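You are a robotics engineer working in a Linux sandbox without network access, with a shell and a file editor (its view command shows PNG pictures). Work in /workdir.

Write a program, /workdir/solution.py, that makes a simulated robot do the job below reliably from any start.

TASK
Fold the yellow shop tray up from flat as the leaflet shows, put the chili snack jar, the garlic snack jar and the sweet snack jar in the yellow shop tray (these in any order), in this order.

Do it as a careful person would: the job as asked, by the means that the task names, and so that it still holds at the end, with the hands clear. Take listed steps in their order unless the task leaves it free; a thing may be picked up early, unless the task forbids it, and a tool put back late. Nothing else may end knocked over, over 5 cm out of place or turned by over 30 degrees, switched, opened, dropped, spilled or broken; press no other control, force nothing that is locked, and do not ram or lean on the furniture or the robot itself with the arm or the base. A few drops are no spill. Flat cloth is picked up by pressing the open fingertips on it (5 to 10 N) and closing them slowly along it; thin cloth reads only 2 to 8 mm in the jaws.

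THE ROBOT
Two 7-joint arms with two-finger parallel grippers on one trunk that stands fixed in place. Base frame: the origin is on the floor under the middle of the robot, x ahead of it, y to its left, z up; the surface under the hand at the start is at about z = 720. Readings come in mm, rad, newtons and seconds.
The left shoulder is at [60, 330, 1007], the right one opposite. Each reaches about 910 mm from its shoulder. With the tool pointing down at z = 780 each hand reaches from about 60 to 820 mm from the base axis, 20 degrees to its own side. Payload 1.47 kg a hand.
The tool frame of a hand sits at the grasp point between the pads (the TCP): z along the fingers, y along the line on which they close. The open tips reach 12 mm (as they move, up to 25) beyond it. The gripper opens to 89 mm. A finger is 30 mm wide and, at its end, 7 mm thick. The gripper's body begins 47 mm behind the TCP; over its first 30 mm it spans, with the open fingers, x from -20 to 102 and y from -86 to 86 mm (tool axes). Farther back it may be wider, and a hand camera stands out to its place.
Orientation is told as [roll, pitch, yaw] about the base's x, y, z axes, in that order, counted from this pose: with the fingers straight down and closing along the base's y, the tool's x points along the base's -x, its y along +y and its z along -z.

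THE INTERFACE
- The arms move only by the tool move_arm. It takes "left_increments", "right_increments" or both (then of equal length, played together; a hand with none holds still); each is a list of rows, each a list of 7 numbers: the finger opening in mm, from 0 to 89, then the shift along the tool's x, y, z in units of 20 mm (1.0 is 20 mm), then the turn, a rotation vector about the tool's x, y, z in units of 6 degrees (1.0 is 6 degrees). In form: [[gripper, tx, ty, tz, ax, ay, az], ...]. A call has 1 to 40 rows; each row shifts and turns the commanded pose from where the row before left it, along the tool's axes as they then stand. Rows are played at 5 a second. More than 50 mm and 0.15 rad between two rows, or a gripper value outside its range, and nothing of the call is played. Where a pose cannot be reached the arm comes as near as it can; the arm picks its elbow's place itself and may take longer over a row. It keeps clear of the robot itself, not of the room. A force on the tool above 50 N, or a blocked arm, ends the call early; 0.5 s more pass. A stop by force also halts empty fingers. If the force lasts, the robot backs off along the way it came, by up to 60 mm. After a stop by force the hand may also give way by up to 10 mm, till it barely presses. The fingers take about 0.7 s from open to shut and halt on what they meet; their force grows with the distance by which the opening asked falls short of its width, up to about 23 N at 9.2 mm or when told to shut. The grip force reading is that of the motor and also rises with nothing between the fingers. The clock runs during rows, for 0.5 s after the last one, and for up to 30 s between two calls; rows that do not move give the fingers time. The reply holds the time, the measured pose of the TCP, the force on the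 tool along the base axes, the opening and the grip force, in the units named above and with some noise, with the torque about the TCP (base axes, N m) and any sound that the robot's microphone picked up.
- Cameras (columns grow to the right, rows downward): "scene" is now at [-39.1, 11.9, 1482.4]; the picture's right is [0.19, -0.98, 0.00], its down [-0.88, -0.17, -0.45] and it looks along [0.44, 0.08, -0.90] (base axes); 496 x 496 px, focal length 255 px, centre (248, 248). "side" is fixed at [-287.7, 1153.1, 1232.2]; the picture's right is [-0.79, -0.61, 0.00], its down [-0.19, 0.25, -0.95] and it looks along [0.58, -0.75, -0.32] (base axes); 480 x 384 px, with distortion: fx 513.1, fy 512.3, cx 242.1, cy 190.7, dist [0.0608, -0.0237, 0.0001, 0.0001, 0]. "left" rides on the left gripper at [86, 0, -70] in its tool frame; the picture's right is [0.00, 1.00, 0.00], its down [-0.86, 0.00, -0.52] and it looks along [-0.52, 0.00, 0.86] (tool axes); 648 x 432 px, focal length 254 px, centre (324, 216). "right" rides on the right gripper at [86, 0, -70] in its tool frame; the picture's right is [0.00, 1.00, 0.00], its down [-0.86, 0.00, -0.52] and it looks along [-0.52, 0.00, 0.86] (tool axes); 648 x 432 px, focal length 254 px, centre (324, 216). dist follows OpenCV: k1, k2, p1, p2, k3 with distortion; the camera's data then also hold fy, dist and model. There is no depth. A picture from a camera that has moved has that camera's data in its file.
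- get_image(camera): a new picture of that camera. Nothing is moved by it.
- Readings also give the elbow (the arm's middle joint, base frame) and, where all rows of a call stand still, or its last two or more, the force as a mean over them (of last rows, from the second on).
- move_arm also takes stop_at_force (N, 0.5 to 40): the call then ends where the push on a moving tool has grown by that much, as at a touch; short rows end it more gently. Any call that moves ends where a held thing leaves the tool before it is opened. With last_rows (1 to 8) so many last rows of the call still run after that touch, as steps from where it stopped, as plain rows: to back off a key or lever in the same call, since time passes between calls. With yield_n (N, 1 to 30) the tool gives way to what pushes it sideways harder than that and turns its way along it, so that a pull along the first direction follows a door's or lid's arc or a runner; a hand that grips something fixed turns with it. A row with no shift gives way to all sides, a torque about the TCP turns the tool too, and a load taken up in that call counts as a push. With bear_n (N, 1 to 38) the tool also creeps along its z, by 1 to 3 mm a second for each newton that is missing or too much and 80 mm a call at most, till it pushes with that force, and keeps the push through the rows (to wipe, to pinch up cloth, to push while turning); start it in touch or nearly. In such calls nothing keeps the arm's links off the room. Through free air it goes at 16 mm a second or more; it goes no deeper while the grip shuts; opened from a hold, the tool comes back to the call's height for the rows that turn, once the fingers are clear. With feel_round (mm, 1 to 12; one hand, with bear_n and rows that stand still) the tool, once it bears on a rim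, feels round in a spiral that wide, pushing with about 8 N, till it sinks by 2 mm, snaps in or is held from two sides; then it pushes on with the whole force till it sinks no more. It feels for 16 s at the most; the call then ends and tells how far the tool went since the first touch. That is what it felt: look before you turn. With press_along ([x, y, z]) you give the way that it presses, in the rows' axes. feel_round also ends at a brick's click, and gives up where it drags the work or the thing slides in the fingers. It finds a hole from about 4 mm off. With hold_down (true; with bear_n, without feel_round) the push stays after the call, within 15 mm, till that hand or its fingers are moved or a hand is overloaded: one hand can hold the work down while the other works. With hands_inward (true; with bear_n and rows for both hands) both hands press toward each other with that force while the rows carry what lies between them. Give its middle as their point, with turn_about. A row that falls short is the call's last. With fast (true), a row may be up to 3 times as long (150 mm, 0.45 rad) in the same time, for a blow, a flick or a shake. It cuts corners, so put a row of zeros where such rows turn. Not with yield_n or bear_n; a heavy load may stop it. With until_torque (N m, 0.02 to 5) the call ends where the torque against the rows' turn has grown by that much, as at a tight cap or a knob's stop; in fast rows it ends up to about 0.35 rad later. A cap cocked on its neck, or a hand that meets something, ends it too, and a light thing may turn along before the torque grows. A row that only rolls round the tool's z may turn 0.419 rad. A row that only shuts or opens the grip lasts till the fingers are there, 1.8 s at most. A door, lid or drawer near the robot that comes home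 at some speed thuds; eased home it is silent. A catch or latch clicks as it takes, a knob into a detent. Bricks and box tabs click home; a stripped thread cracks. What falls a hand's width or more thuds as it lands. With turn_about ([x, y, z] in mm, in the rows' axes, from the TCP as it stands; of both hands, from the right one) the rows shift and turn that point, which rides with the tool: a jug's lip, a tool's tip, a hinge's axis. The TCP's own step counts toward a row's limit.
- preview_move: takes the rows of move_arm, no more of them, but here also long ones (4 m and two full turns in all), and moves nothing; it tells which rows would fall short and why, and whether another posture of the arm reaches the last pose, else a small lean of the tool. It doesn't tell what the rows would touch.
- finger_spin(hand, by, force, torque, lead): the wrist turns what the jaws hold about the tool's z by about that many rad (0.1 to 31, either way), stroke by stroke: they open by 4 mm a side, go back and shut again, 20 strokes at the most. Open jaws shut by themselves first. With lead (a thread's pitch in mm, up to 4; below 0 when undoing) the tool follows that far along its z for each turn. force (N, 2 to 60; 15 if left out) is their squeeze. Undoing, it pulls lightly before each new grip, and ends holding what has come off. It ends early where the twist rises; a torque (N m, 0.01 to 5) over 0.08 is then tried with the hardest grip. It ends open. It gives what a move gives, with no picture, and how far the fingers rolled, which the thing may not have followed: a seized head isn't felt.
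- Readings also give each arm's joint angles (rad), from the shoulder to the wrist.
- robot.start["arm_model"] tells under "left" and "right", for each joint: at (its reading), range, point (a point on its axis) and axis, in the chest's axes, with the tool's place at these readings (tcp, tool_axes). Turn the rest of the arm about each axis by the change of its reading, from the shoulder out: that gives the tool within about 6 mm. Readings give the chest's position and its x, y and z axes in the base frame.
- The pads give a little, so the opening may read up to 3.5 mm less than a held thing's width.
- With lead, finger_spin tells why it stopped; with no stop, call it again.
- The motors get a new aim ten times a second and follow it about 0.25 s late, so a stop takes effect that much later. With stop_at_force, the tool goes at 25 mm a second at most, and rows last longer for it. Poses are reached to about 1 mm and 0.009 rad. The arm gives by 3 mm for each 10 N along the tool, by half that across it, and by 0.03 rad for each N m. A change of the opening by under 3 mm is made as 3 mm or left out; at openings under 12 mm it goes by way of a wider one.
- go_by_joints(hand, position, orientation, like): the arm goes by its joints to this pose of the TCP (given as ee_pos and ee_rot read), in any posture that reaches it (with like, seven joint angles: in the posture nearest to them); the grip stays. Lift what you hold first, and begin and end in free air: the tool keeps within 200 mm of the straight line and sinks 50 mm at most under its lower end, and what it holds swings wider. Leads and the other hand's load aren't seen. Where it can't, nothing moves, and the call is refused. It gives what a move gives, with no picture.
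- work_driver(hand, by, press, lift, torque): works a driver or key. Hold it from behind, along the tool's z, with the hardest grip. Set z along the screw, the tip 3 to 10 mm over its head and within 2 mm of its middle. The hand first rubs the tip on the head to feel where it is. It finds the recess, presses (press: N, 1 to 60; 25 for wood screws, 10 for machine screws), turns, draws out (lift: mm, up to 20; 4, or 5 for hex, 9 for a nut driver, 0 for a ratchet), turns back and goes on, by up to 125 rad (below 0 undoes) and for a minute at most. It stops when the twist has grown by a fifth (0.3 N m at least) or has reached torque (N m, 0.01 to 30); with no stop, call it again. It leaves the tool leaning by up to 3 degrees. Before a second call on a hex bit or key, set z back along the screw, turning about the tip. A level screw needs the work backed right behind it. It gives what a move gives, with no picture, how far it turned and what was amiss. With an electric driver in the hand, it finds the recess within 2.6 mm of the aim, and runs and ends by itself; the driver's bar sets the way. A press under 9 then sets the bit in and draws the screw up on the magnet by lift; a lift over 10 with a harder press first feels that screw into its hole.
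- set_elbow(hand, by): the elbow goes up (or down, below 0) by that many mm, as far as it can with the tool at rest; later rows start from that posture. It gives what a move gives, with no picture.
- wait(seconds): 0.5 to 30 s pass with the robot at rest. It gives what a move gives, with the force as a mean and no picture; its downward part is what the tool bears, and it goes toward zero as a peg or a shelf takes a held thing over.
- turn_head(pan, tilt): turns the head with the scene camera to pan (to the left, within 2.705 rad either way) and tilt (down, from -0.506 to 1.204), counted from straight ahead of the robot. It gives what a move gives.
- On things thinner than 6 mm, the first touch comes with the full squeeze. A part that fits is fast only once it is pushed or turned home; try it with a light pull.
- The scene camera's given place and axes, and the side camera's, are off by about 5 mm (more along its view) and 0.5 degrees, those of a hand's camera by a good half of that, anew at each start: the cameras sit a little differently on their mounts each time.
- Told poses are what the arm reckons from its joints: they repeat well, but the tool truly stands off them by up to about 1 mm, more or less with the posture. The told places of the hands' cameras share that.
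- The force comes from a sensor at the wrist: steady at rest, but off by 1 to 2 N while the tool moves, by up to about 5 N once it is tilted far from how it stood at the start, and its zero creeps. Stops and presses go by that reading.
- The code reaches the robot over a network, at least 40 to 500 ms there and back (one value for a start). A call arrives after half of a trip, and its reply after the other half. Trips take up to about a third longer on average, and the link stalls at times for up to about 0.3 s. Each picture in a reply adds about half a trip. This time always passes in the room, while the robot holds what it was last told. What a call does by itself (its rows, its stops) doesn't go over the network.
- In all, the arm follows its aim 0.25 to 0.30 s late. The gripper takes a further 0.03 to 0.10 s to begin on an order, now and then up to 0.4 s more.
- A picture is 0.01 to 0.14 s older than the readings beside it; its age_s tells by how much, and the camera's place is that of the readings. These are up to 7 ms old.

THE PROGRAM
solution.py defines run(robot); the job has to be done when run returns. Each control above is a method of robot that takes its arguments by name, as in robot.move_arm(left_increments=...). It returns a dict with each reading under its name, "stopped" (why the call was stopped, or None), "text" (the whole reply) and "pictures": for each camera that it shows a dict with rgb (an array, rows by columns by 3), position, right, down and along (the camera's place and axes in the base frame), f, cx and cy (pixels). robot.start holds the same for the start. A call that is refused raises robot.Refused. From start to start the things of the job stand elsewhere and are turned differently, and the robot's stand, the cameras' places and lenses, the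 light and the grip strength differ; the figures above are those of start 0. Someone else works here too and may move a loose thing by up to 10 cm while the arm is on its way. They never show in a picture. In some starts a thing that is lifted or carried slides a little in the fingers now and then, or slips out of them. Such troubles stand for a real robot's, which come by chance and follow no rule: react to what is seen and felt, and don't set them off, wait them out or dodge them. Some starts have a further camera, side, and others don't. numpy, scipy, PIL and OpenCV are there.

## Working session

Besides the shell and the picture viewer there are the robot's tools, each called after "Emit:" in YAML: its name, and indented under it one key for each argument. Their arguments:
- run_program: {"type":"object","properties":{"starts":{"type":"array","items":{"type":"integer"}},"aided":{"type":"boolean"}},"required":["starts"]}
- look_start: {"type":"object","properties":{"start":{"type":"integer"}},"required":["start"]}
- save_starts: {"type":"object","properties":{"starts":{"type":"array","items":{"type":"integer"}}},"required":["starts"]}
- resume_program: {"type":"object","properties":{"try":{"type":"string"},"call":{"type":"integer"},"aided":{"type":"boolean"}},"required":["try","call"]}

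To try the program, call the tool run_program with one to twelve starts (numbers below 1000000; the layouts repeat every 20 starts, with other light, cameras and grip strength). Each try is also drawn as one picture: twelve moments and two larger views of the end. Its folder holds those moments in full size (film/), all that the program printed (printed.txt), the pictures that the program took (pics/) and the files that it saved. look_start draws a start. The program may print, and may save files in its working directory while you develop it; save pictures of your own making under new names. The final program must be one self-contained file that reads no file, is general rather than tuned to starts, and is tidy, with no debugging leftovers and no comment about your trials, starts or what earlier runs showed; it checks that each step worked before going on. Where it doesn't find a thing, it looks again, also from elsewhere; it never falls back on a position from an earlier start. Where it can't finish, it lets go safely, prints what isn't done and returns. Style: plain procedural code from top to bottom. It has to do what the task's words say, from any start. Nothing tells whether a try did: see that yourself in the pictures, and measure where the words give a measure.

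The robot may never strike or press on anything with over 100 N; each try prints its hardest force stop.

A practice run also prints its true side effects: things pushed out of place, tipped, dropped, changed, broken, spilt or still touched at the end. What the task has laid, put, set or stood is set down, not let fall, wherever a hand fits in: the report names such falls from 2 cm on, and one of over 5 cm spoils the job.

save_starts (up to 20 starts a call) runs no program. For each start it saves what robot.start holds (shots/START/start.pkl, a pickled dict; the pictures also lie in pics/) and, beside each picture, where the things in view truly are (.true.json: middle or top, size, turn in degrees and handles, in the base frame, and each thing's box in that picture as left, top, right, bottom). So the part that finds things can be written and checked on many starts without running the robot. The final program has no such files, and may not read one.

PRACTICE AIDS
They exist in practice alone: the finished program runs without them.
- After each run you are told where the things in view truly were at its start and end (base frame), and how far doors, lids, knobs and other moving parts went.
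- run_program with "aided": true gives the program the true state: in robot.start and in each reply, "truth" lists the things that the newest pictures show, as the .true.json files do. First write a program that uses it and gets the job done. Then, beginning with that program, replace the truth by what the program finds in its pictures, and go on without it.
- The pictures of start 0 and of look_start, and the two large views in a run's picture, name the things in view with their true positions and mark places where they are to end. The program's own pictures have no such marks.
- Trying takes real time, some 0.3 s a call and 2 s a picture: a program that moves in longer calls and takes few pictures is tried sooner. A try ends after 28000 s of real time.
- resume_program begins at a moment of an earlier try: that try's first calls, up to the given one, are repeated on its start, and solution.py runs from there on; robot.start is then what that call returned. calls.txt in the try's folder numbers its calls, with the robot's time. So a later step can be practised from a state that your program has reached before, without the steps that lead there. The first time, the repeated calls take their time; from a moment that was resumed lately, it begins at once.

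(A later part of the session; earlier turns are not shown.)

```bash
cd /workdir && wc -l src/*.py && cat src/a_head.py src/b_move.py
```

```text
   70 src/a_head.py
  215 src/b_move.py
  306 src/c_see.py
  331 src/d_fold.py
  222 src/e_jars.py
   73 src/z_aid.py
 1217 total
"""Fold the yellow shop tray up from flat, then stand the three snack jars in it.

Places on the tray are written (u, v, w), in mm from the middle of its floor, as seen by one
hand: u runs toward that hand's end of the tray, v a quarter turn left of u, w up from the
table. The blank looks the same from both ends, so each step serves for either hand.
Angles are in degrees.
"""
import re

import cv2
import numpy as np
from scipy.linalg import eigvalsh
from scipy.ndimage import map_coordinates
from scipy.optimize import least_squares
from scipy.spatial.transform import Rotation

X, Y, Z = np.eye(3)
HANDS = ("left", "right")
OTHER = {"left": "right", "right": "left"}
SHOULDER = {"left": np.array([60.0, 330.0]), "right": np.array([60.0, -330.0])}
ELBOW_LEAN = {"left": 42, "right": -30}
# Two postures put the elbow out. One leaves the shoulder room near by, the other far across.
NEAR = [1.5, -0.7, -1.5, 2.3, -0.75, 1.0]
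FAR = [-1.2, 0.7, 1.5, 2.3, -0.75, 1.0]
DOWN = np.diag([-1.0, 1.0, -1.0])
STILL = (None, None, None, 25)
TABLE = 720.0
REACH = 700.0
HEAD_POSES = ((0.1, 1.0), (-0.3, 0.95), (0.5, 0.95))

# The flat blank: where its creases run, and the outline of each kind of panel.
CARD = 3.0
WALL_CREASE = 56.5
EAR_CREASE = 105.0
FLAP_CREASES = (108.2, 161.2, 168.0)
FLOOR = np.array([[108.2, -56.5], [108.2, 56.5], [-108.2, 56.5], [-108.2, -56.5]])
SLOT = np.array([[99.0, 18.0], [103.3, 18.0], [103.3, 41.3], [99.0, 41.3]])
WALL = np.array([[105.0, 56.5], [105.0, 109.5], [-105.0, 109.5], [-105.0, 56.5]])
EAR = np.array([[105.0, 59.5], [153, 59.5], [157, 63.5], [157, 92.3], [131.5, 106], [105, 107.5]])
FLAP = (np.array([[108.2, -58.0], [161.2, -58.0], [161.2, 58.0], [108.2, 58.0]]),
        np.array([[161.2, -54.0], [168.0, -54.0], [168.0, 54.0], [161.2, 54.0]]),
        np.array([[168.0, -54.0], [219.0, -51.2], [219.0, 51.2], [168.0, 54.0]]))
TAB = np.array([[219.0, 18.5], [222.0, 20.5], [222.0, 38.5], [219.0, 40.5]])
LOCKED = 89.5
PLACE = ["x", "y", "yaw"]
FOLDS = ([("wall", hand) for hand in HANDS]
         + [("ear", hand, side) for hand in HANDS for side in (-1, 1)]
         + [("flap", hand, crease) for hand in HANDS for crease in range(3)])

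# The jars, with the score from which a patch in a picture counts as their lid.
JARS = {"sweet": 1.8, "garlic": 4.5, "chili": 1.3}
SPOTS = (-59, 0, 59)
JAR_RADIUS = 25.0
JAR_HEIGHT = 68.0
LID_HEIGHT = 12.0
LIFT = 88.0

# What is known while the job runs: the robot, its last reply, the aims of the hands,
# the errors of the cameras, the tray and the jars.
job = {}


class Trouble(Exception):
    """A step did not work."""


class Slip(Trouble):
    """A jar has left the fingers."""


# ---------------------------------------------------------------- geometry

def unit(vector):
    return np.asarray(vector, float) / np.linalg.norm(vector)


def cos_sin(angle):
    return np.cos(np.radians(angle)), np.sin(np.radians(angle))


def matrix(vector):
    return cv2.Rodrigues(np.radians(vector))[0]


def turn(axis, angle):
    return matrix(unit(axis) * angle)


def turn_between(first, second):
    return np.degrees(Rotation.from_matrix(first.T @ second).as_rotvec())


def hinged(pose, point, axis, angle):
    origin, axes = pose
    bend = turn(axis, angle)
    return origin + axes @ (point - bend @ point), axes @ bend


def camera_toward(direction):
    """Axes of a hand that points down and has its camera on the given side."""
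    return np.column_stack([direction, np.cross(-Z, direction), -Z])


def tip_depth(opening):
    """How far the fingertips stand beyond the TCP; they swing on links as they open."""
    return np.sqrt(55.0 ** 2 - (opening / 2 - 9) ** 2) - 30.0


def frame(hand, tray=None):
    """Origin and axes of (u, v, w) for this hand."""
    tray = tray or job["tray"]
    return np.array([tray["x"], tray["y"], TABLE]), turn(Z, tray["yaw"] + 180 * (hand == "left"))


# ---------------------------------------------------------------- moving
# A way is a list of aims: (TCP, axes, opening, mm a row), with None for what stays as it is.

def aim_for(hand, position, axes, opening, point=(0, 0, 0), step=25):
    """The aim that brings a point of the tool, counted from between its tips, to a position.

    At the end of its reach the hand leans outward.
    """
    outward = position[:2] - SHOULDER[hand]
    lean = np.clip((np.linalg.norm(outward) - REACH) / 4.4, 0, 25)
    axes = turn([outward[1], -outward[0], 0], lean) @ axes
    return position - axes @ np.add(point, tip_depth(opening) * Z), axes, opening, step


def at(hand, place, axes, opening, point=(0, 0, 0), step=25):
    """The same for a place and axes in (u, v, w)."""
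    origin, base = frame(hand)
    return aim_for(hand, origin + base @ place, base @ axes, opening, point, step)


def shifted(hand, shift, step=25):
    return job[hand][0] + frame(hand)[1] @ shift, None, None, step


def swing(hand, aim):
    """Short legs to an aim that turn the hand round the side on which its wrist has room."""
    lowest = -45 if hand == "left" else -315
    start, axes, _ = job[hand]
    first, last = [(np.degrees(np.arctan2(-a[0, 1], a[1, 1])) - lowest) % 360 + lowest
                   for a in (axes, aim[1])]
    legs = 1 + int(max(abs(last - first) / 100, np.linalg.norm(aim[0] - start) / 220))
    return [(start + (aim[0] - start) * part, turn(Z, (last - first) * part) @ axes) + aim[2:]
            for part in np.arange(1, legs) / legs] + [aim]


def measured(hand):
    reply = job["reply"]
    axes = Rotation.from_euler("xyz", reply[hand + "_ee_rot"]).as_matrix() @ DOWN
    return np.array(reply[hand + "_ee_pos"], float), axes


def tip(hand, point=(0, 0, 0)):
    """Where a point of the tool, counted from between its tips, is in (u, v, w)."""
    origin, base = frame(hand)
    position, axes = measured(hand)
    return (position + axes @ np.add(point, tip_depth(job[hand][2]) * Z) - origin) @ base


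def force(hand):
    return job["reply"][hand + "_ft_force"] @ frame(hand)[1]


def poses_along(hand, way):
    """Cut a way into one pose a row."""
    poses = [job[hand]]
    for aim in way:
        position, axes, _ = poses[-1]
        goal, goal_axes, opening = [old if new is None else new for old, new in zip(poses[-1], aim)]
        twist = turn_between(axes, goal_axes)
        rows = max(1, np.linalg.norm(goal - position) / aim[3], np.linalg.norm(twist) / 7.5)
        for part in np.linspace(0, 1, int(np.ceil(rows - 1e-6)) + 1)[1:]:
            poses.append((position + (goal - position) * part, axes @ matrix(twist * part), opening))
    return poses


def rows_between(poses):
    return [[float(opening), *((goal - position) @ axes / 20).tolist(),
             *(turn_between(axes, goal_axes) / 6).tolist()]
            for (position, axes, _), (goal, goal_axes, opening) in zip(poses, poses[1:])]


def move_both(ways, **options):
    """Play a way for each hand named. A stop that was not asked for raises Trouble."""
    while ways:
        poses = {hand: poses_along(hand, way) for hand, way in ways.items()}
        count = max(len(track) for track in poses.values())
        poses = {hand: track + track[-1:] * (count - len(track)) for hand, track in poses.items()}
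        rows = {hand + "_increments": rows_between(track[:41]) for hand, track in poses.items()}
        reply = job["reply"] = job["robot"].move_arm(**rows, **options)
        job["clicks"] += " ".join(re.findall(r"heard:.*", reply["text"])).count("click")
        stop = reply["stopped"] or ""
        short = re.search(r"out of reach.*?row (\d+).*short by ([\d.]+) mm", reply["text"])
        played = int(short.group(1)) if short else min(40, count - 1)
        if "left the tool" in stop:
            played = max(1, int(re.search(r"row (\d+)", stop).group(1)) - 1)
        for hand, track in poses.items():
            position, axes, opening = track[played]
            if "as was asked" in stop:
                position = measured(hand)[0]
            elif stop or short:
                position, axes = measured(hand)
            elif "bear_n" in options:
                along = axes @ options.get("press_along", Z)
                position = position + along * ((measured(hand)[0] - position) @ along)
            job[hand] = position, axes, opening
        if job["carrier"] and reply[job["carrier"] + "_width"] < 1.5 * JAR_RADIUS:
            raise Slip("a jar slipped out of the fingers")
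        if "as was asked" in stop:
            return
        # Card that springs off a finger is also told as a thing leaving the tool.
        if stop and "left the tool" not in stop:
            raise Trouble(stop)
        if short and float(short.group(2)) > 12:
            raise Trouble("a place is " + short.group(0))
        ways = {hand: [pose + (25,) for pose in track[played + 1:]]
                for hand, track in poses.items() if played + 1 < count}


def move(hand, way, **options):
    move_both({hand: way}, **options)


def settle(hand):
    """In free air, take the pose that was reached as the aim: a press leaves the two apart."""
    job[hand] = measured(hand) + job[hand][2:]


def touch_down(hand, depth, newtons, step=1.0):
    """Lower the hand until it touches; tell whether it did."""
    move(hand, [shifted(hand, -depth * Z, step)], stop_at_force=newtons)
    return bool(job["reply"]["stopped"])


def rise(hand, height):
    """Go straight up until the tips are so high above the table."""
    lift = max(0.0, TABLE + height + tip_depth(job[hand][2]) - job[hand][0][2])
    move(hand, [(job[hand][0] + lift * Z, None, None, 18), STILL])
    settle(hand)


def elbow_out(hand, position, axes):
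    """Joint angles for a pose, with the elbow leaning outward.

    So the forearms can pass each other, and the upper arm is never upright, where it steers badly.
    """
    model = job["start"]["arm_model"][hand]

    def misfit(joints):
        pose, places = (np.array(job["start"]["chest position"]), np.eye(3)), []
        for point, axis, change in zip(np.array(model["point"]), model["axis"], joints - model["at"]):
            places.append(pose[0] + pose[1] @ point)
            pose = hinged(pose, point, axis, np.degrees(change))
        elbow, along = places[3] - places[0], unit(places[4] - places[0])
        side = np.cross(Z, along)
        return [*(pose[0] + pose[1] @ model["tcp"] - position) / 4,
                *turn_between(pose[1] @ np.transpose(model["tool_axes"]), axes),
                np.degrees(np.arctan2(elbow @ side, elbow @ np.cross(along, side))) - ELBOW_LEAN[hand]]

    return least_squares(misfit, job["posture"][hand] + [job["reply"][hand + "_joint angles"][6]]).x.tolist()


def travel(hand, aim):
    """Go to an aim through free air, by the joints, and arrive with the elbow out."""
    for position, axes, *_ in swing(hand, aim):
        orientation = Rotation.from_matrix(axes @ DOWN).as_euler("xyz").tolist()
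        job["reply"] = job["robot"].go_by_joints(hand=hand, position=position.tolist(), orientation=orientation,
                                                 like=elbow_out(hand, position, axes))
        settle(hand)
        if job["reply"]["stopped"]:
            raise Trouble(job["reply"]["stopped"])


def park(*hands):
    """Take hands up and to their own side, clear of the work and of the head's view."""
    for hand in hands:
        aside = np.array([410, job["aside"][hand], TABLE + 270])
        if np.linalg.norm(aside - job[hand][0]) > 10:
            rise(hand, 150)
            travel(hand, (aside, turn(Z, 45 * np.sign(aside[1])) @ DOWN))
```

```bash
cd /workdir && cat src/c_see.py
```

```text
# ---------------------------------------------------------------- seeing

def picture(camera):
    """A new picture, with its yellow parts marked, and those that the robot and its load hide."""
    view = dict(job["robot"].get_image(camera=camera)["pictures"][camera], name=camera)
    rgb = cv2.GaussianBlur(view["rgb"].astype(np.float32), (0, 0), 0.6)
    yellow = has_colour(rgb, "card")
    plain = (rgb.min(2) > 0.65 * rgb.max(2) - 12) & ~yellow
    view.update(rgb=rgb, tint=rgb[..., 1] - rgb[..., 2], yellow=np.float32(yellow),
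                plain=np.float32(plain), axes=np.column_stack([view["right"], view["down"], view["along"]]))
    if job["carrier"]:
        load = measured(job["carrier"])[0] + [(30 * cos, 30 * sin, height) for height in (20, -68)
                                              for cos, sin in map(cos_sin, range(0, 360, 30))]
        hull = cv2.convexHull(np.int32(project(view, load)))
        cv2.fillConvexPoly(view["yellow"], hull, 0)
        cv2.fillConvexPoly(view["plain"], hull, 1)
    return view


def camera_pose(view, errors=None):
    error = (errors or job["errors"])[view["name"]]
    return view["position"] + view["axes"] @ error[:3], view["axes"] @ matrix(error[3:])


def project(view, points, errors=None):
    position, axes = camera_pose(view, errors)
    seen = (points - position) @ axes
    centre = np.array([view["cx"], view["cy"]]) - 0.5
    return view["f"] * seen[..., :2] / np.maximum(seen[..., 2:], 5.0) + centre


def sample(image, pixels, outside=0.0):
    return map_coordinates(image, [pixels[..., 1], pixels[..., 0]], order=1, cval=outside)


def colours(view, points):
    pixels = project(view, points)
    return np.stack([sample(channel, pixels, np.nan) for channel in cv2.split(view["rgb"])], axis=-1)


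def has_colour(rgb, name):
    """Where the colour is that of the card, or of this jar's lid."""
    red, green, blue = np.moveaxis(rgb, -1, 0)
    if name == "card":
        return (green - blue > 0.34 * (green + blue + 30)) & (red > 0.9 * green) & (green > 0.45 * red)
    if name == "chili":
        return (red > 1.9 * green) & (red > 1.6 * blue) & (red > 40)
    if name == "garlic":
        return (rgb.min(-1) > 0.68 * rgb.max(-1)) & (red > 70)
    return (green > 1.15 * red) & (green > 1.2 * blue) & (green > 35)


def panels(tray):
    """The pose and outline of each panel; the floor and its slots come first."""
    floors = {hand: (frame(hand, tray)[0] + CARD / 2 * Z, frame(hand, tray)[1]) for hand in HANDS}
    parts = {("floor",): (floors["right"], FLOOR)}
    parts.update({("slot", hand, side): (floors[hand], SLOT * [1, side])
                  for hand in HANDS for side in (-1, 1)})
    for hand, pose in floors.items():
        for side, owner in ((-1, hand), (1, OTHER[hand])):
            wall = hinged(pose, side * WALL_CREASE * Y, side * X, tray["wall", owner])
            ear = hinged(wall, EAR_CREASE * X, -Y, tray["ear", hand, side])
            parts["wall", owner] = wall, WALL * [1, side]
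            parts["ear", hand, side] = ear, EAR * [1, side]
        for crease, shape in enumerate(FLAP):
            pose = hinged(pose, FLAP_CREASES[crease] * X, -Y, tray["flap", hand, crease])
            parts["flap", hand, crease] = pose, shape
        parts.update({("tab", hand, side): (pose, TAB * [1, side]) for side in (-1, 1)})
    return parts


def faces(view, parts):
    """The corners of that face of each panel which is turned to the camera."""
    return {name: origin + shape @ axes[:, :2].T
            + axes[:, 2] * CARD / 2 * np.sign((view["position"] - origin) @ axes[:, 2])
            for name, ((origin, axes), shape) in parts.items()}


def silhouette(view, shown):
    mask = np.zeros(view["yellow"].shape, np.uint8)
    for name, corners in shown.items():
        polygon = np.int32(project(view, corners) * 16)
        cv2.fillConvexPoly(mask, polygon, int(name[0] != "slot"), shift=4)
    return mask


def cover(views, tray):
    """How well a tray would cover the yellow in the views and spare the other colours."""
    parts = panels(tray)
    total = 0.0
    for view in views:
        mask = silhouette(view, faces(view, parts))[::3, ::3] > 0
        yellow, plain = view["yellow"][::3, ::3], view["plain"][::3, ::3]
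        total += (2 * yellow[mask] + 0.8 * plain[mask] - 1).sum() / (yellow.sum() + 50)
    return total


def corner_pixels(view, parts, errors=None):
    return project(view, np.vstack(list(faces(view, parts).values())), errors)


def outline(view, parts, errors):
    """Points along the tray's outline, as mixes of its corners, and their outward normals."""
    sizes = [len(shape) for _, shape in parts.values()]
    corners = np.eye(sum(sizes))
    mixes, sides = [], []
    for first, (_, shape) in zip(np.cumsum([0] + sizes), parts.values()):
        for this in range(len(shape)):
            after = (this + 1) % len(shape)
            length = np.linalg.norm(shape[after] - shape[this])
            for part in np.arange(2.5, length - 2, 4) / length:
                sides.append(corners[first + after] - corners[first + this])
                mixes.append(corners[first + this] + part * sides[-1])
    pixels = corner_pixels(view, parts, errors)
    mixes, normals = np.array(mixes), np.array(sides) @ pixels @ [[0, 1], [-1, 0]]
    normals /= np.linalg.norm(normals, axis=1, keepdims=True) + 1e-9
    points = mixes @ corner_pixels(view, parts)
    mask = np.float32(silhouette(view, faces(view, parts)))
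    fall = sample(mask, points - 2.5 * normals, np.nan) - sample(mask, points + 2.5 * normals, np.nan)
    keep = np.abs(np.nan_to_num(fall)) > 0.9
    return mixes[keep], normals[keep] * np.sign(fall[keep])[:, None]


def edges_near(view, points, normals, reach):
    """How far out from each point the yellow ends (NaN: nowhere), and which points are hidden."""
    steps = np.arange(-reach - 3, reach + 9.1, 0.5)
    line = points[:, None] + steps[:, None] * normals[:, None]
    tint, yellow = sample(view["tint"], line), sample(view["yellow"], line)
    plain = sample(view["plain"], line, 1.0)
    ground = 1 - yellow - plain > 0.5
    middle = np.arange(6, len(steps) - 18)
    ends = ((yellow[:, middle - 4] > 0.5) & (yellow[:, middle + 3] < 0.5)
            & np.any([ground[:, middle + out] for out in range(3, 18, 2)], axis=0))
    inside, outside = tint[:, middle - 2], tint[:, middle + 2]
    fall = (inside - outside) / (np.maximum(tint[:, middle - 6], inside).clip(0) + 25)
    strength = ends * fall / (1 + abs(steps[middle]) / reach)
    best = middle[strength.argmax(1)]
    around = best[:, None] + np.arange(-4, 5)
    slope = np.maximum(-np.diff(np.take_along_axis(tint, around, 1)), 1e-6)
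    offsets = (slope * (steps[around[:, 1:]] - 0.25)).sum(1) / slope.sum(1)
    offsets[strength.max(1) < 0.06] = np.nan
    return offsets, np.isnan(offsets) & (plain[:, abs(steps) < 6].mean(1) > 0.3)


def fit(views, tray, cameras=()):
    """Fit the tray's outline to the views, and with it the mounting errors of the cameras named.

    Gives the tray, the errors, and the share of the outline that was found where it belongs,
    counted along the direction in which that share is least.
    """
    free = PLACE + [fold for fold in FOLDS if tray[fold] > 3 and tray[fold] != LOCKED]
    spread = np.array([30, 30, 10] + [4] * (len(free) - 3) + [3, 3, 5, 0.4, 0.4, 0.4] * len(cameras))
    start = np.concatenate([[tray[key] for key in free]] + [job["errors"][name] for name in cameras])

    def unpack(change):
        values = start + change * spread
        errors = dict(zip(cameras, values[len(free):].reshape(-1, 6)))
        return {**tray, **dict(zip(free, values))}, {**job["errors"], **errors}

    def misfit(change):
        guess, errors = unpack(change)
        parts = panels(guess)
        gaps = np.concatenate([((mixes @ corner_pixels(view, parts, errors) - found) * normals).sum(1)
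                               for view, mixes, normals, found in matches])
        return np.append(np.sign(gaps) * np.sqrt(np.log1p((gaps * 6 / reach) ** 2)), weights * change)

    change = np.zeros(len(start))
    for reach in (20, 12, 6, 4, 3):
        guess, errors = unpack(change)
        parts = panels(guess)
        matches, met, due = [], np.zeros((2, 2)), 4 * np.eye(2)
        for view in views:
            mixes, normals = outline(view, parts, errors)
            points = mixes @ corner_pixels(view, parts, errors)
            offsets, hidden = edges_near(view, points, normals, reach)
            seen = ~np.isnan(offsets)
            found = points + offsets[:, None] * normals
            matches.append((view, mixes[seen], normals[seen], found[seen]))
            met += normals[seen].T @ normals[seen]
            due += normals[~hidden].T @ normals[~hidden]
        # The folds keep their angles until the tray as a whole is in its place.
        weights = np.ones(len(start))
        weights[3:len(free)] = 1 if reach < 10 else 15
        change = least_squares(misfit, change, max_nfev=8).x
    return *unpack(change), eigvalsh(met, due)[0]


def slide_to_cover(views, tray):
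    """Shift and turn the tray, in ever smaller steps, to where it covers the yellow best."""
    best = cover(views, tray)
    for step in (32, 16, 8, 4, 2):
        while True:
            trials = [{**tray, key: tray[key] + sign * size} for sign in (-1, 1)
                      for key, size in zip(PLACE, (step, step, step / 2))]
            scores = [cover(views, trial) for trial in trials]
            if max(scores) <= best:
                break
            best, tray = max(scores), trials[int(np.argmax(scores))]
    return tray


def search_tray(views):
    """Look for the tray all over the part of the table that the hands can reach."""
    trials = [dict(job["tray"], x=x, y=y) for x in range(280, 720, 60) for y in range(-300, 480, 60)]
    trials = sorted(trials, key=lambda trial: -cover(views, trial))[:2] + [job["tray"]]
    trials = [slide_to_cover(views, dict(trial, yaw=trial["yaw"] + twist))
              for trial in trials for twist in (-30, 0, 30)]
    tray = max(trials, key=lambda trial: cover(views, trial))
    return fit(views, tray, [view["name"] for view in views])


def head_picture(pan, tilt):
    job["robot"].turn_head(pan=pan, tilt=tilt)
    job["robot"].wait(seconds=0.5)
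    return picture("scene")


def look(*cameras, fold=None):
    """Find the tray anew, and how far a fold stands; tell by how many mm it lay off."""
    before = tray = job["tray"]
    views = job["views"] = [picture(camera) for camera in cameras]
    if fold:
        tray = max(({**tray, fold: angle} for angle in range(0, 112, 4)), key=lambda t: cover(views, t))
    tray, _, share = fit(views, tray)
    for pan, tilt in HEAD_POSES:
        if share < 0.55:
            tray, _, share = search_tray(views + [head_picture(pan, tilt)])
    if share < 0.45:
        raise Trouble("the tray is not to be seen in the shape it should have")
    job["tray"] = tray
    return np.linalg.norm([(tray[key] - before[key]) * size for key, size in zip(PLACE, (1, 1, 2))])


def hover(approach, *cameras):
    """Repeat a move to a place over the tray until a look shows the tray where it was expected."""
    for _ in range(5):
        approach()
        if look(*cameras) < 6:
            return
    raise Trouble("the tray does not stay in one place")


def ear_angle(view, hand, side):
    """How far an ear is folded in, from its cut top edge: a dark line across the yellow."""
    ear, darkness = ("ear", hand, side), {0: 0.12}
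    for angle in range(40, 141, 2):
        (origin, axes), shape = panels({**job["tray"], ear: angle})[ear]
        edge = np.vstack([np.linspace(shape[5], shape[4], 20)[5:], np.linspace(shape[4], shape[3], 20)])
        across = np.arange(-5, 5.1, 0.5)[:, None, None] * axes[:, 2]
        tint = sample(view["tint"], project(view, origin + edge @ axes[:, :2].T + across)).clip(0).mean(1)
        beside = np.minimum(tint[:-14], tint[14:])
        darkness[angle] = max((beside - tint[7:-7]) / (beside + 5))
    job["score"] = max(darkness.values())
    return max(darkness, key=darkness.get)


def table_front(view):
    """The x at which the colour that lies round the tray ends, on the robot's side."""
    tray = job["tray"]
    xs, ys = np.meshgrid(np.arange(tray["x"], 100, -3), np.arange(-250, 330, 6) + tray["y"], indexing="ij")
    rgb = colours(view, np.dstack([xs, ys, np.full_like(xs, TABLE)]))
    card = has_colour(rgb, "card")
    hue = (rgb + 5) / (rgb + 5).sum(2, keepdims=True)
    table = np.nanmedian(hue[:40][~card[:40]], axis=0)
    share = (card | (np.linalg.norm(hue - table, axis=2) < 0.15)).mean(1)
    beyond = np.flatnonzero(share[35:] < 0.3)
    return xs[35 + beyond[0] if len(beyond) else -1, 0]


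def lid_scores(view, name, centres, margin):
    """For each centre, how clearly this jar's lid lies there: smooth within, sharp at its rim."""
    away = centres - camera_pose(view)[0]
    bearings = np.arctan2(away[:, 1], away[:, 0])[:, None] + np.radians(np.arange(-90, 270, 15))
    spokes = np.dstack([np.cos(bearings), np.sin(bearings), np.zeros_like(bearings)])
    # Toward the camera the lid's side shows, so there its lower rim is the sharp one.
    middles = centres[:, None] - LID_HEIGHT * np.outer(np.arange(24) > 12, Z)
    core, inner, outer = (colours(view, middles + radius * spokes)
                          for radius in JAR_RADIUS + np.array([-3, -1, 1]) * margin)
    lid = np.hstack([colours(view, centres[:, None] + 8 * spokes[:, ::4]), core[:, :13], inner[:, :13]])
    sharp = np.sort(np.linalg.norm(np.log((inner + 15) / (outer + 15)), axis=2), axis=1)[:, 2:]
    rough = np.linalg.norm(np.log((inner + 15) / (core + 15)), axis=2)[:, :13]
    hue = np.log((lid + 15) / (lid + 15).mean(2, keepdims=True))
    score = np.exp(np.log(sharp + 0.01).mean(1)) / (rough.mean(1) + hue.std(1).sum(1) + 0.06)
    # The table is red too. It does not show through a jar, and it has more blue than the red lid.
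    body = colours(view, centres[:, None] + JAR_RADIUS * spokes[:, 15:22] - 32 * Z)
    score *= 1 - has_colour(body, "chili").mean(1) ** 2
    if name == "chili":
        reds = view["rgb"][has_colour(view["rgb"], name)]
        warmth = np.log(lid + 10) @ (1, 1, -2) - np.median(np.log(reds + 10) @ (1, 1, -2))
        score *= np.clip(warmth.mean(1) / 0.45, 0, 1)
    return np.nan_to_num(score * (has_colour(lid, name).mean(1) > 0.7))


def find_lid(view, name, around, span):
    """The middle of this jar's lid, if the view shows it upright within span of a place."""
    best = np.append(around[:2], TABLE + CARD + JAR_HEIGHT)
    blur = 1.6 * np.linalg.norm(best - view["position"]) / view["f"]
    for step, extent in ((3.0, span), (0.75, 6)):
        steps = np.arange(-extent, extent + 0.1, step)
        centres = best + np.dstack(np.meshgrid(steps, steps, 0.0)).reshape(-1, 3)
        scores = lid_scores(view, name, centres, max(step, blur, 2))
        best = centres[scores.argmax()]
    job["score"], job["best"] = scores.max(), best
    return best if scores.max() > JARS[name] else None
```

```bash
cd /workdir && cat src/d_fold.py
```

```text
# ---------------------------------------------------------------- holding the tray

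def stand_by(*hands):
    """Bring hands over their own ends of the tray; only there have they room to turn."""
    aims = {hand: at(hand, (140, -40, 125), camera_toward(-Y), job[hand][2]) for hand in hands}
    move_both({hand: [(aim[0], None, None, 25)] for hand, aim in aims.items()
               if 20 < np.linalg.norm(aim[0] - job[hand][0]) < 250})
    for hand, aim in aims.items():
        travel(hand, aim)


def take_stations():
    """Look at the tray from both ends, and fetch it back if it has strayed."""
    hover(lambda: stand_by(*HANDS), *HANDS)
    if off_workplace(40, 12) is not None:
        make_room()
        hover(lambda: stand_by(*HANDS), *HANDS)


def press_direction(hand):
    """Down and a little toward the shoulder, since the arm gives outward under load."""
    return unit(np.append(0.38 * unit(SHOULDER[hand] - job[hand][0][:2]), -1))


def hold(hand, place, opening, newtons):
    """Pin the tray's floor to the table with both fingertips."""
    axes = camera_toward(-Y)
    for _ in range(3):
        take_stations()
        hover(lambda: move(hand, [at(hand, (*place, 110), axes, opening),
                                  at(hand, (*place, 70), axes, opening), STILL]), OTHER[hand])
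        move(hand, [at(hand, (*place, 5), axes, opening, step=15), STILL])
        settle(hand)
        free = force(hand)[2]
        move(hand, [STILL] * 9, bear_n=newtons, hold_down=True,
             press_along=(press_direction(hand) @ job[hand][1]).tolist())
        if force(hand)[2] - free > newtons / 2 and tip(hand)[2] < 7 and look(OTHER[hand]) < 8:
            return
        let_up(hand)
    raise Trouble("the tray could not be held down")


def let_up(hand):
    """Take the load off the fingertips, so that they drag nothing along, and lift them."""
    for _ in range(3):
        push = force(hand)
        if push[2] < 5:
            break
        back = press_direction(hand) @ frame(hand)[1] * (0.42 * push[2] + 1)
        move(hand, [shifted(hand, 0.35 * push * [1, 1, 0] - back, 4)])
    move(hand, [shifted(hand, 9 * Z, 3), STILL])
    settle(hand)
    rise(hand, 100)


def off_workplace(distance, angle):
    """The shift and turn that would bring the tray to its workplace, if it lies so far off."""
    missing = np.subtract(job["workplace"], [job["tray"][key] for key in PLACE])
    return missing if np.hypot(*missing[:2]) > distance or abs(missing[2]) > angle else None


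def make_room():
    """Slide the tray to where both hands can get at it: by its left flap, or once folded by its floor."""
    hand, flat = "left", job["tray"]["wall", "left"] < 12
    u, axes, opening = (165, camera_toward(-X), 89) if flat else (0, camera_toward(-Y), 70)
    park(OTHER[hand])
    move(hand, [(None, None, opening, 25)])
    for _ in range(9):
        hover(lambda: travel(hand, at(hand, (u, 0, 85), axes, opening)), hand)
        start, missing = job["tray"], off_workplace(10, 3)
        if missing is None:
            return
        stroke = 1.3 * missing / max(1, np.hypot(*missing[:2]) / 55, abs(missing[2]) / 16)
        move(hand, [at(hand, (u, 0, 5), axes, opening, step=15), STILL])
        settle(hand)
        move(hand, [STILL] * 4, bear_n=10)
        height = job[hand][0][2] - tip_depth(opening) - TABLE
        way = []
        for part in np.linspace(0, 1, int(max(np.hypot(*stroke[:2]) / 10, abs(stroke[2]) / 1.5)) + 3):
            # A move away from the jars comes before the turn that swings a flap toward them.
            done = stroke * [part, min(1, 2 * part) if stroke[1] > 0 else part, part]
            job["tray"] = {**start, **{key: start[key] + by for key, by in zip(PLACE, done)}}
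            way.append(at(hand, (u, 0, height), axes, opening))
        move(hand, way + [STILL], bear_n=10)
        rise(hand, 85)
        job["tray"] = slide_to_cover([picture(hand)], job["tray"])
    if off_workplace(30, 10) is not None:
        raise Trouble("the tray could not be slid into the clear")


def calibrate():
    """Learn how the cameras sit on their mounts, from the flat blank seen from several sides."""
    for _ in range(3):
        stand_by(*HANDS)
        views = []
        for place, side in (((175, 0, 90), -X), ((110, 0, 170), X), ((140, 0, 130), -Y)):
            move_both({hand: swing(hand, at(hand, place, camera_toward(side), 89)) + [STILL] * 2
                       for hand in HANDS})
            views += [picture(hand) for hand in HANDS]
        views.append(picture("scene"))
        tray, errors, share = fit(views, job["tray"], list(job["errors"]))
        if share > 0.75:
            job.update(tray=tray, errors=errors)
            return
        look(*HANDS)
    raise Trouble("the blank does not look the same from all sides")


# ---------------------------------------------------------------- folding

def get_under(hand, edge, outward, opening, newtons, bite):
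    """Wedge the fingers' bevels under an edge that lies on the table, one after the other.

    Gives how much farther out than expected the edge was felt.
    """
    axes, across, half = camera_toward(-abs(outward)), np.cross(outward, Z), opening / 2 + 2
    first, second = [(sign * half * across - 15 * outward) @ axes for sign in (1, -1)]
    axes = turn(across, 1) @ axes
    lead, roll = np.degrees(2 / half), turn(outward, -np.degrees(3.6 / half))
    start = edge + half * across + 7 * outward + 4 * Z
    move(hand, [at(hand, start, turn(Z, -lead) @ axes, opening, first, 20), STILL])
    settle(hand)
    touch_down(hand, 9, 1.5)
    table = tip(hand, first)[2]
    move(hand, [STILL] * 3 + [shifted(hand, 2.5 * Z, 1), STILL], bear_n=newtons,
         press_along=(-frame(hand)[1] @ outward @ job[hand][1]).tolist())
    job[hand] = measured(hand)[:1] + job[hand][1:]
    origin, base = frame(hand)
    felt = (job[hand][0] + job[hand][1] @ (first + tip_depth(opening) * Z) - origin) @ base
    one = np.append(felt[:2], table + 9.3) - bite * outward
    two = one - roll @ across * 2 * half
    follow = turn(Z, 1.2 * lead)
    move(hand, [at(hand, one, turn(Z, -lead) @ roll @ axes, opening, first, 2),
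                at(hand, one, roll @ axes, opening, first, 1.5),
                at(hand, two, follow @ roll @ axes, opening, second, 1.5),
                at(hand, two, follow @ axes, opening, second, 3),
                at(hand, two, axes, opening, second, 2)])
    return (felt - edge) @ outward


def fold_wall(hand, u, pin):
    """Fold this hand's long wall far over and keep it there a while, as it springs back."""
    axes, opening, crease = camera_toward(-Y), 44, ("wall", hand)

    def on_wall(angle):
        cos, sin = cos_sin(angle)
        radius, point = (53, (-15, 0, -8)) if angle <= 70 else (44, (-15, 0, 0))
        place = (u, -(WALL_CREASE + off + radius * cos + 1.5 * sin), 1.5 + radius * sin - 1.5 * cos)
        return at(hand, place, turn(X, np.clip(angle / 2 - 10, 0, 24) - 1) @ axes, opening, point, 6)

    for newtons in (10.5, 12, 9, 13, 11):
        hold(OTHER[hand], pin, 89, 36)
        move(hand, [at(hand, (140, -110, 90), axes, opening), at(hand, (u, -135, 70), axes, opening)])
        off = 0.0
        if job["tray"][crease] < 12:
            off = get_under(hand, np.array([u, -109.5, 0]), -Y, opening, newtons, 1.5)
        else:
            move(hand, [at(hand, (u, -135, 5), axes, opening, step=15)])
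        move(hand, [on_wall(angle) for angle in (15, 20, 25, 30, *np.linspace(40, 135.5, 10))])
        job["robot"].wait(seconds=12)
        move(hand, [on_wall(angle) for angle in np.linspace(135.5, 50, 7)] + [STILL])
        rise(hand, 90)
        let_up(OTHER[hand])
        stand_by(*HANDS)
        look(*HANDS, fold=crease)
        if job["tray"][crease] > 68:
            return
    raise Trouble("a long wall does not stay up")


def bend_ear(hand, side, farthest):
    """Sweep an ear inward with the shut fingers, well past square, as it springs back."""
    def on_ear(angle, height=None, step=9):
        cos, sin = cos_sin(angle)
        place = (np.array([EAR_CREASE, 60.5 * side, height or np.interp(angle, (90, 130), (18, 13))])
                 + (34 + max(0, angle - 110) / 6) * np.array([cos, -side * sin, 0])
                 + (1.5 + 13 * abs(sin) + 15 * abs(cos)) * np.array([sin, side * cos, 0]))
        return at(hand, place, camera_toward(-Y), 0, step=step)

    move(hand, [on_ear(-18, 75, 25), STILL, on_ear(-18, step=20)]
         + [on_ear(angle) for angle in np.linspace(0, farthest, 12)] + [STILL] * 10)
    move(hand, [on_ear(angle) for angle in np.linspace(farthest, 65, 5)] + [on_ear(65, 75, 25)])


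def fold_ears(hand):
    hold(OTHER[hand], (70, -20), 30, 22)
    sides = (-1, 1)
    for farthest in (164, 166, 170):
        for side in sides:
            bend_ear(hand, side, farthest)
            job["tray"]["ear", hand, side] = 90
        move(hand, [at(hand, (115, 55, 95), camera_toward(-Y), 0), STILL])
        look(hand)
        view = job["views"][0]
        job["tray"].update({("ear", hand, side): ear_angle(view, hand, side) for side in (-1, 1)})
        sides = [side for side in (-1, 1) if job["tray"]["ear", hand, side] < 82]
        if not sides:
            return
    if min(job["tray"]["ear", hand, side] for side in sides) < 70:
        raise Trouble("an ear does not stay folded in")


def raise_flap(hand):
    """Lift this hand's end flap off the table so that a finger fits under it."""
    axes, opening, crease = camera_toward(-X), 54, ("flap", hand, 0)

    def on_flap(angle, beyond=0):
        cos, sin = cos_sin(angle)
        radius = 112 + off - min(angle, 30) / 12 + beyond
        place = (108 + radius * cos + 1.5 * sin, 0, 1.5 + radius * sin - 1.5 * cos)
        return at(hand, place, axes, opening, (15, 0, -7), 8)

    for newtons in (4.5, 6, 3.5, 7):
        move(hand, [at(hand, (200, 0, 110), camera_toward(-Y), opening)])
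        move(hand, swing(hand, at(hand, (243, 0, 100), axes, opening)))
        off = 0.0
        if job["tray"][crease] < 6:
            off = get_under(hand, 220 * X, X, opening, newtons, 0.8)
        else:
            move(hand, [at(hand, (243, 0, 5), axes, opening, step=15)])
        move(hand, [on_flap(angle) for angle in (8, 15, 22, 30, 40, 50, 60, 70)] + [STILL] * 5)
        move(hand, [on_flap(angle) for angle in np.linspace(70, 25, 5)]
             + [on_flap(25, 15), at(hand, (250, 0, 130), axes, opening), STILL])
        settle(hand)
        move(hand, swing(hand, at(hand, (190, -30, 130), camera_toward(-Y), 0)) + [STILL])
        look(hand, fold=crease)
        if job["tray"][crease] > 16:
            return
    raise Trouble("an end flap does not come off the table")


def brace(hand):
    """Pull both long walls nearly upright by pressing on the tops of this end's ears.

    The other end rolls over only between walls that lean neither out nor in. Tells whether
    the fingers met the ears.
    """
    axes = camera_toward(X)
    stand_by(hand)
    move(hand, [(None, None, 89, 25)])
    hover(lambda: travel(hand, at(hand, (EAR_CREASE, 0, 100), axes, 89)), *HANDS)
    free = force(hand)[2]
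    move(hand, [at(hand, (EAR_CREASE, 0, 60), axes, 89)]
         + [at(hand, (EAR_CREASE, 0, height), axes, opening, step=1)
            for height, opening in ((54, 89), (53, 85), (52.5, 81), (52, 77), (51.2, 72))] + [STILL] * 3)
    for _ in range(7):
        if force(hand)[2] - free < 6.2:
            move(hand, [shifted(hand, 0.7 * press_direction(hand) @ frame(hand)[1]), STILL, STILL])
    return force(hand)[2] - free > 3


def roll_flap(hand):
    """Stand the end wall up and roll it in over the ears; tell whether it was felt to follow."""
    axes = camera_toward(-Y)

    def inner_finger(u, w, opening, step=8):
        return at(hand, (u + opening / 2, 0, w), axes, opening, step=step)

    def on_edge(angle, twist=0):
        cos, sin = cos_sin(angle)
        place = (123 + 111 * cos, 0, 111 * sin - 13)
        return at(hand, place, turn(Z, twist) @ camera_toward(-X), 0, step=8)

    # The flap's edge would jam under the sloping backs of the fingers, so their sides raise it.
    low = min(35, 110 * cos_sin(job["tray"]["flap", hand, 0])[1] - 18)
    move(hand, swing(hand, at(hand, (243, 0, 110), camera_toward(-X), 0))
         + [at(hand, (243, 0, low), camera_toward(-X), 0, step=20)]
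         + [on_edge(angle) for angle in (28, 35, 45, 55, 65)] + [on_edge(75, 15), on_edge(80, 50)]
         + [inner_finger(133 - opening / 4.5, 96.5, opening) for opening in (0, 18, 30, 42, 54)]
         + [STILL] * 3)
    free = force(hand)[2]
    move(hand, [inner_finger(117 + 46 * cos, 49 + 46 * sin, 54)
                for cos, sin in map(cos_sin, (105, 115, 130, 140, 150, 160))] + [STILL] * 3)
    if force(hand)[2] - free < 0.8:
        return False
    move(hand, [inner_finger(*stage, 4) for stage in ((64, 52, 54), (68, 38, 48), (72, 26, 40), (72, 14, 40))])
    move(hand, [inner_finger(*stage, 4) for stage in ((76, 8, 36), (82, 7.5, 29), (87, 7.5, 23))] + [STILL])
    move(hand, [inner_finger(91, 8, 19, 2), inner_finger(95, 8, 15, 2), STILL, STILL])
    return True


def lock_flap(hand):
    """Pinch the doubled wall at its foot, then press on its top until the tabs click home."""
    axes, clicks = camera_toward(-Y), job["clicks"]
    for u in (101, 102.5, 99.5):
        move(hand, [at(hand, (104.7, 0, 8.5), axes, job[hand][2], step=12), STILL,
                    (None, None, 0, 25), STILL, (None, None, 30, 25), STILL])
        rise(hand, 75)
        move(hand, [at(hand, (u, 0, 75), axes, 0), STILL, STILL, at(hand, (u, 0, 61), axes, 0, step=8)])
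        touch_down(hand, 12, 10, 1.5)
        rise(hand, 75)
        if job["clicks"] > clicks:
            return True
        move(hand, [at(hand, (102, 0, 75), axes, 36), STILL])
    return False


def close_end(hand):
    """Double this hand's end wall and lock it. The first end to be closed needs the walls braced."""
    holder = OTHER[hand]
    first = job["tray"]["flap", holder, 1] == 0
    for attempt in range(3):
        if attempt and not first:
            hold(holder, (55, -20), 30, 24)
        locked = (not first or brace(holder)) and roll_flap(hand) and lock_flap(hand)
        rise(hand, 75 if locked else 130)
        let_up(holder)
        if locked:
            job["tray"].update({fold: LOCKED for fold in FOLDS if fold[0] == "wall" or fold[1] == hand})
            return
        stand_by(*HANDS)
        look(*HANDS, fold=("flap", hand, 0))
        take_stations()
    raise Trouble("the tabs of an end wall do not click in")


def fold_tray():
    fold_wall("left", -20, (100, -46))
    fold_wall("right", 60, (25, -36))
    fold_ears("left")
    let_up("right")
    fold_ears("right")
    raise_flap("right")
    let_up("left")
    close_end("right")
    hold("right", (55, -20), 30, 24)
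    raise_flap("left")
    close_end("left")
    take_stations()
```

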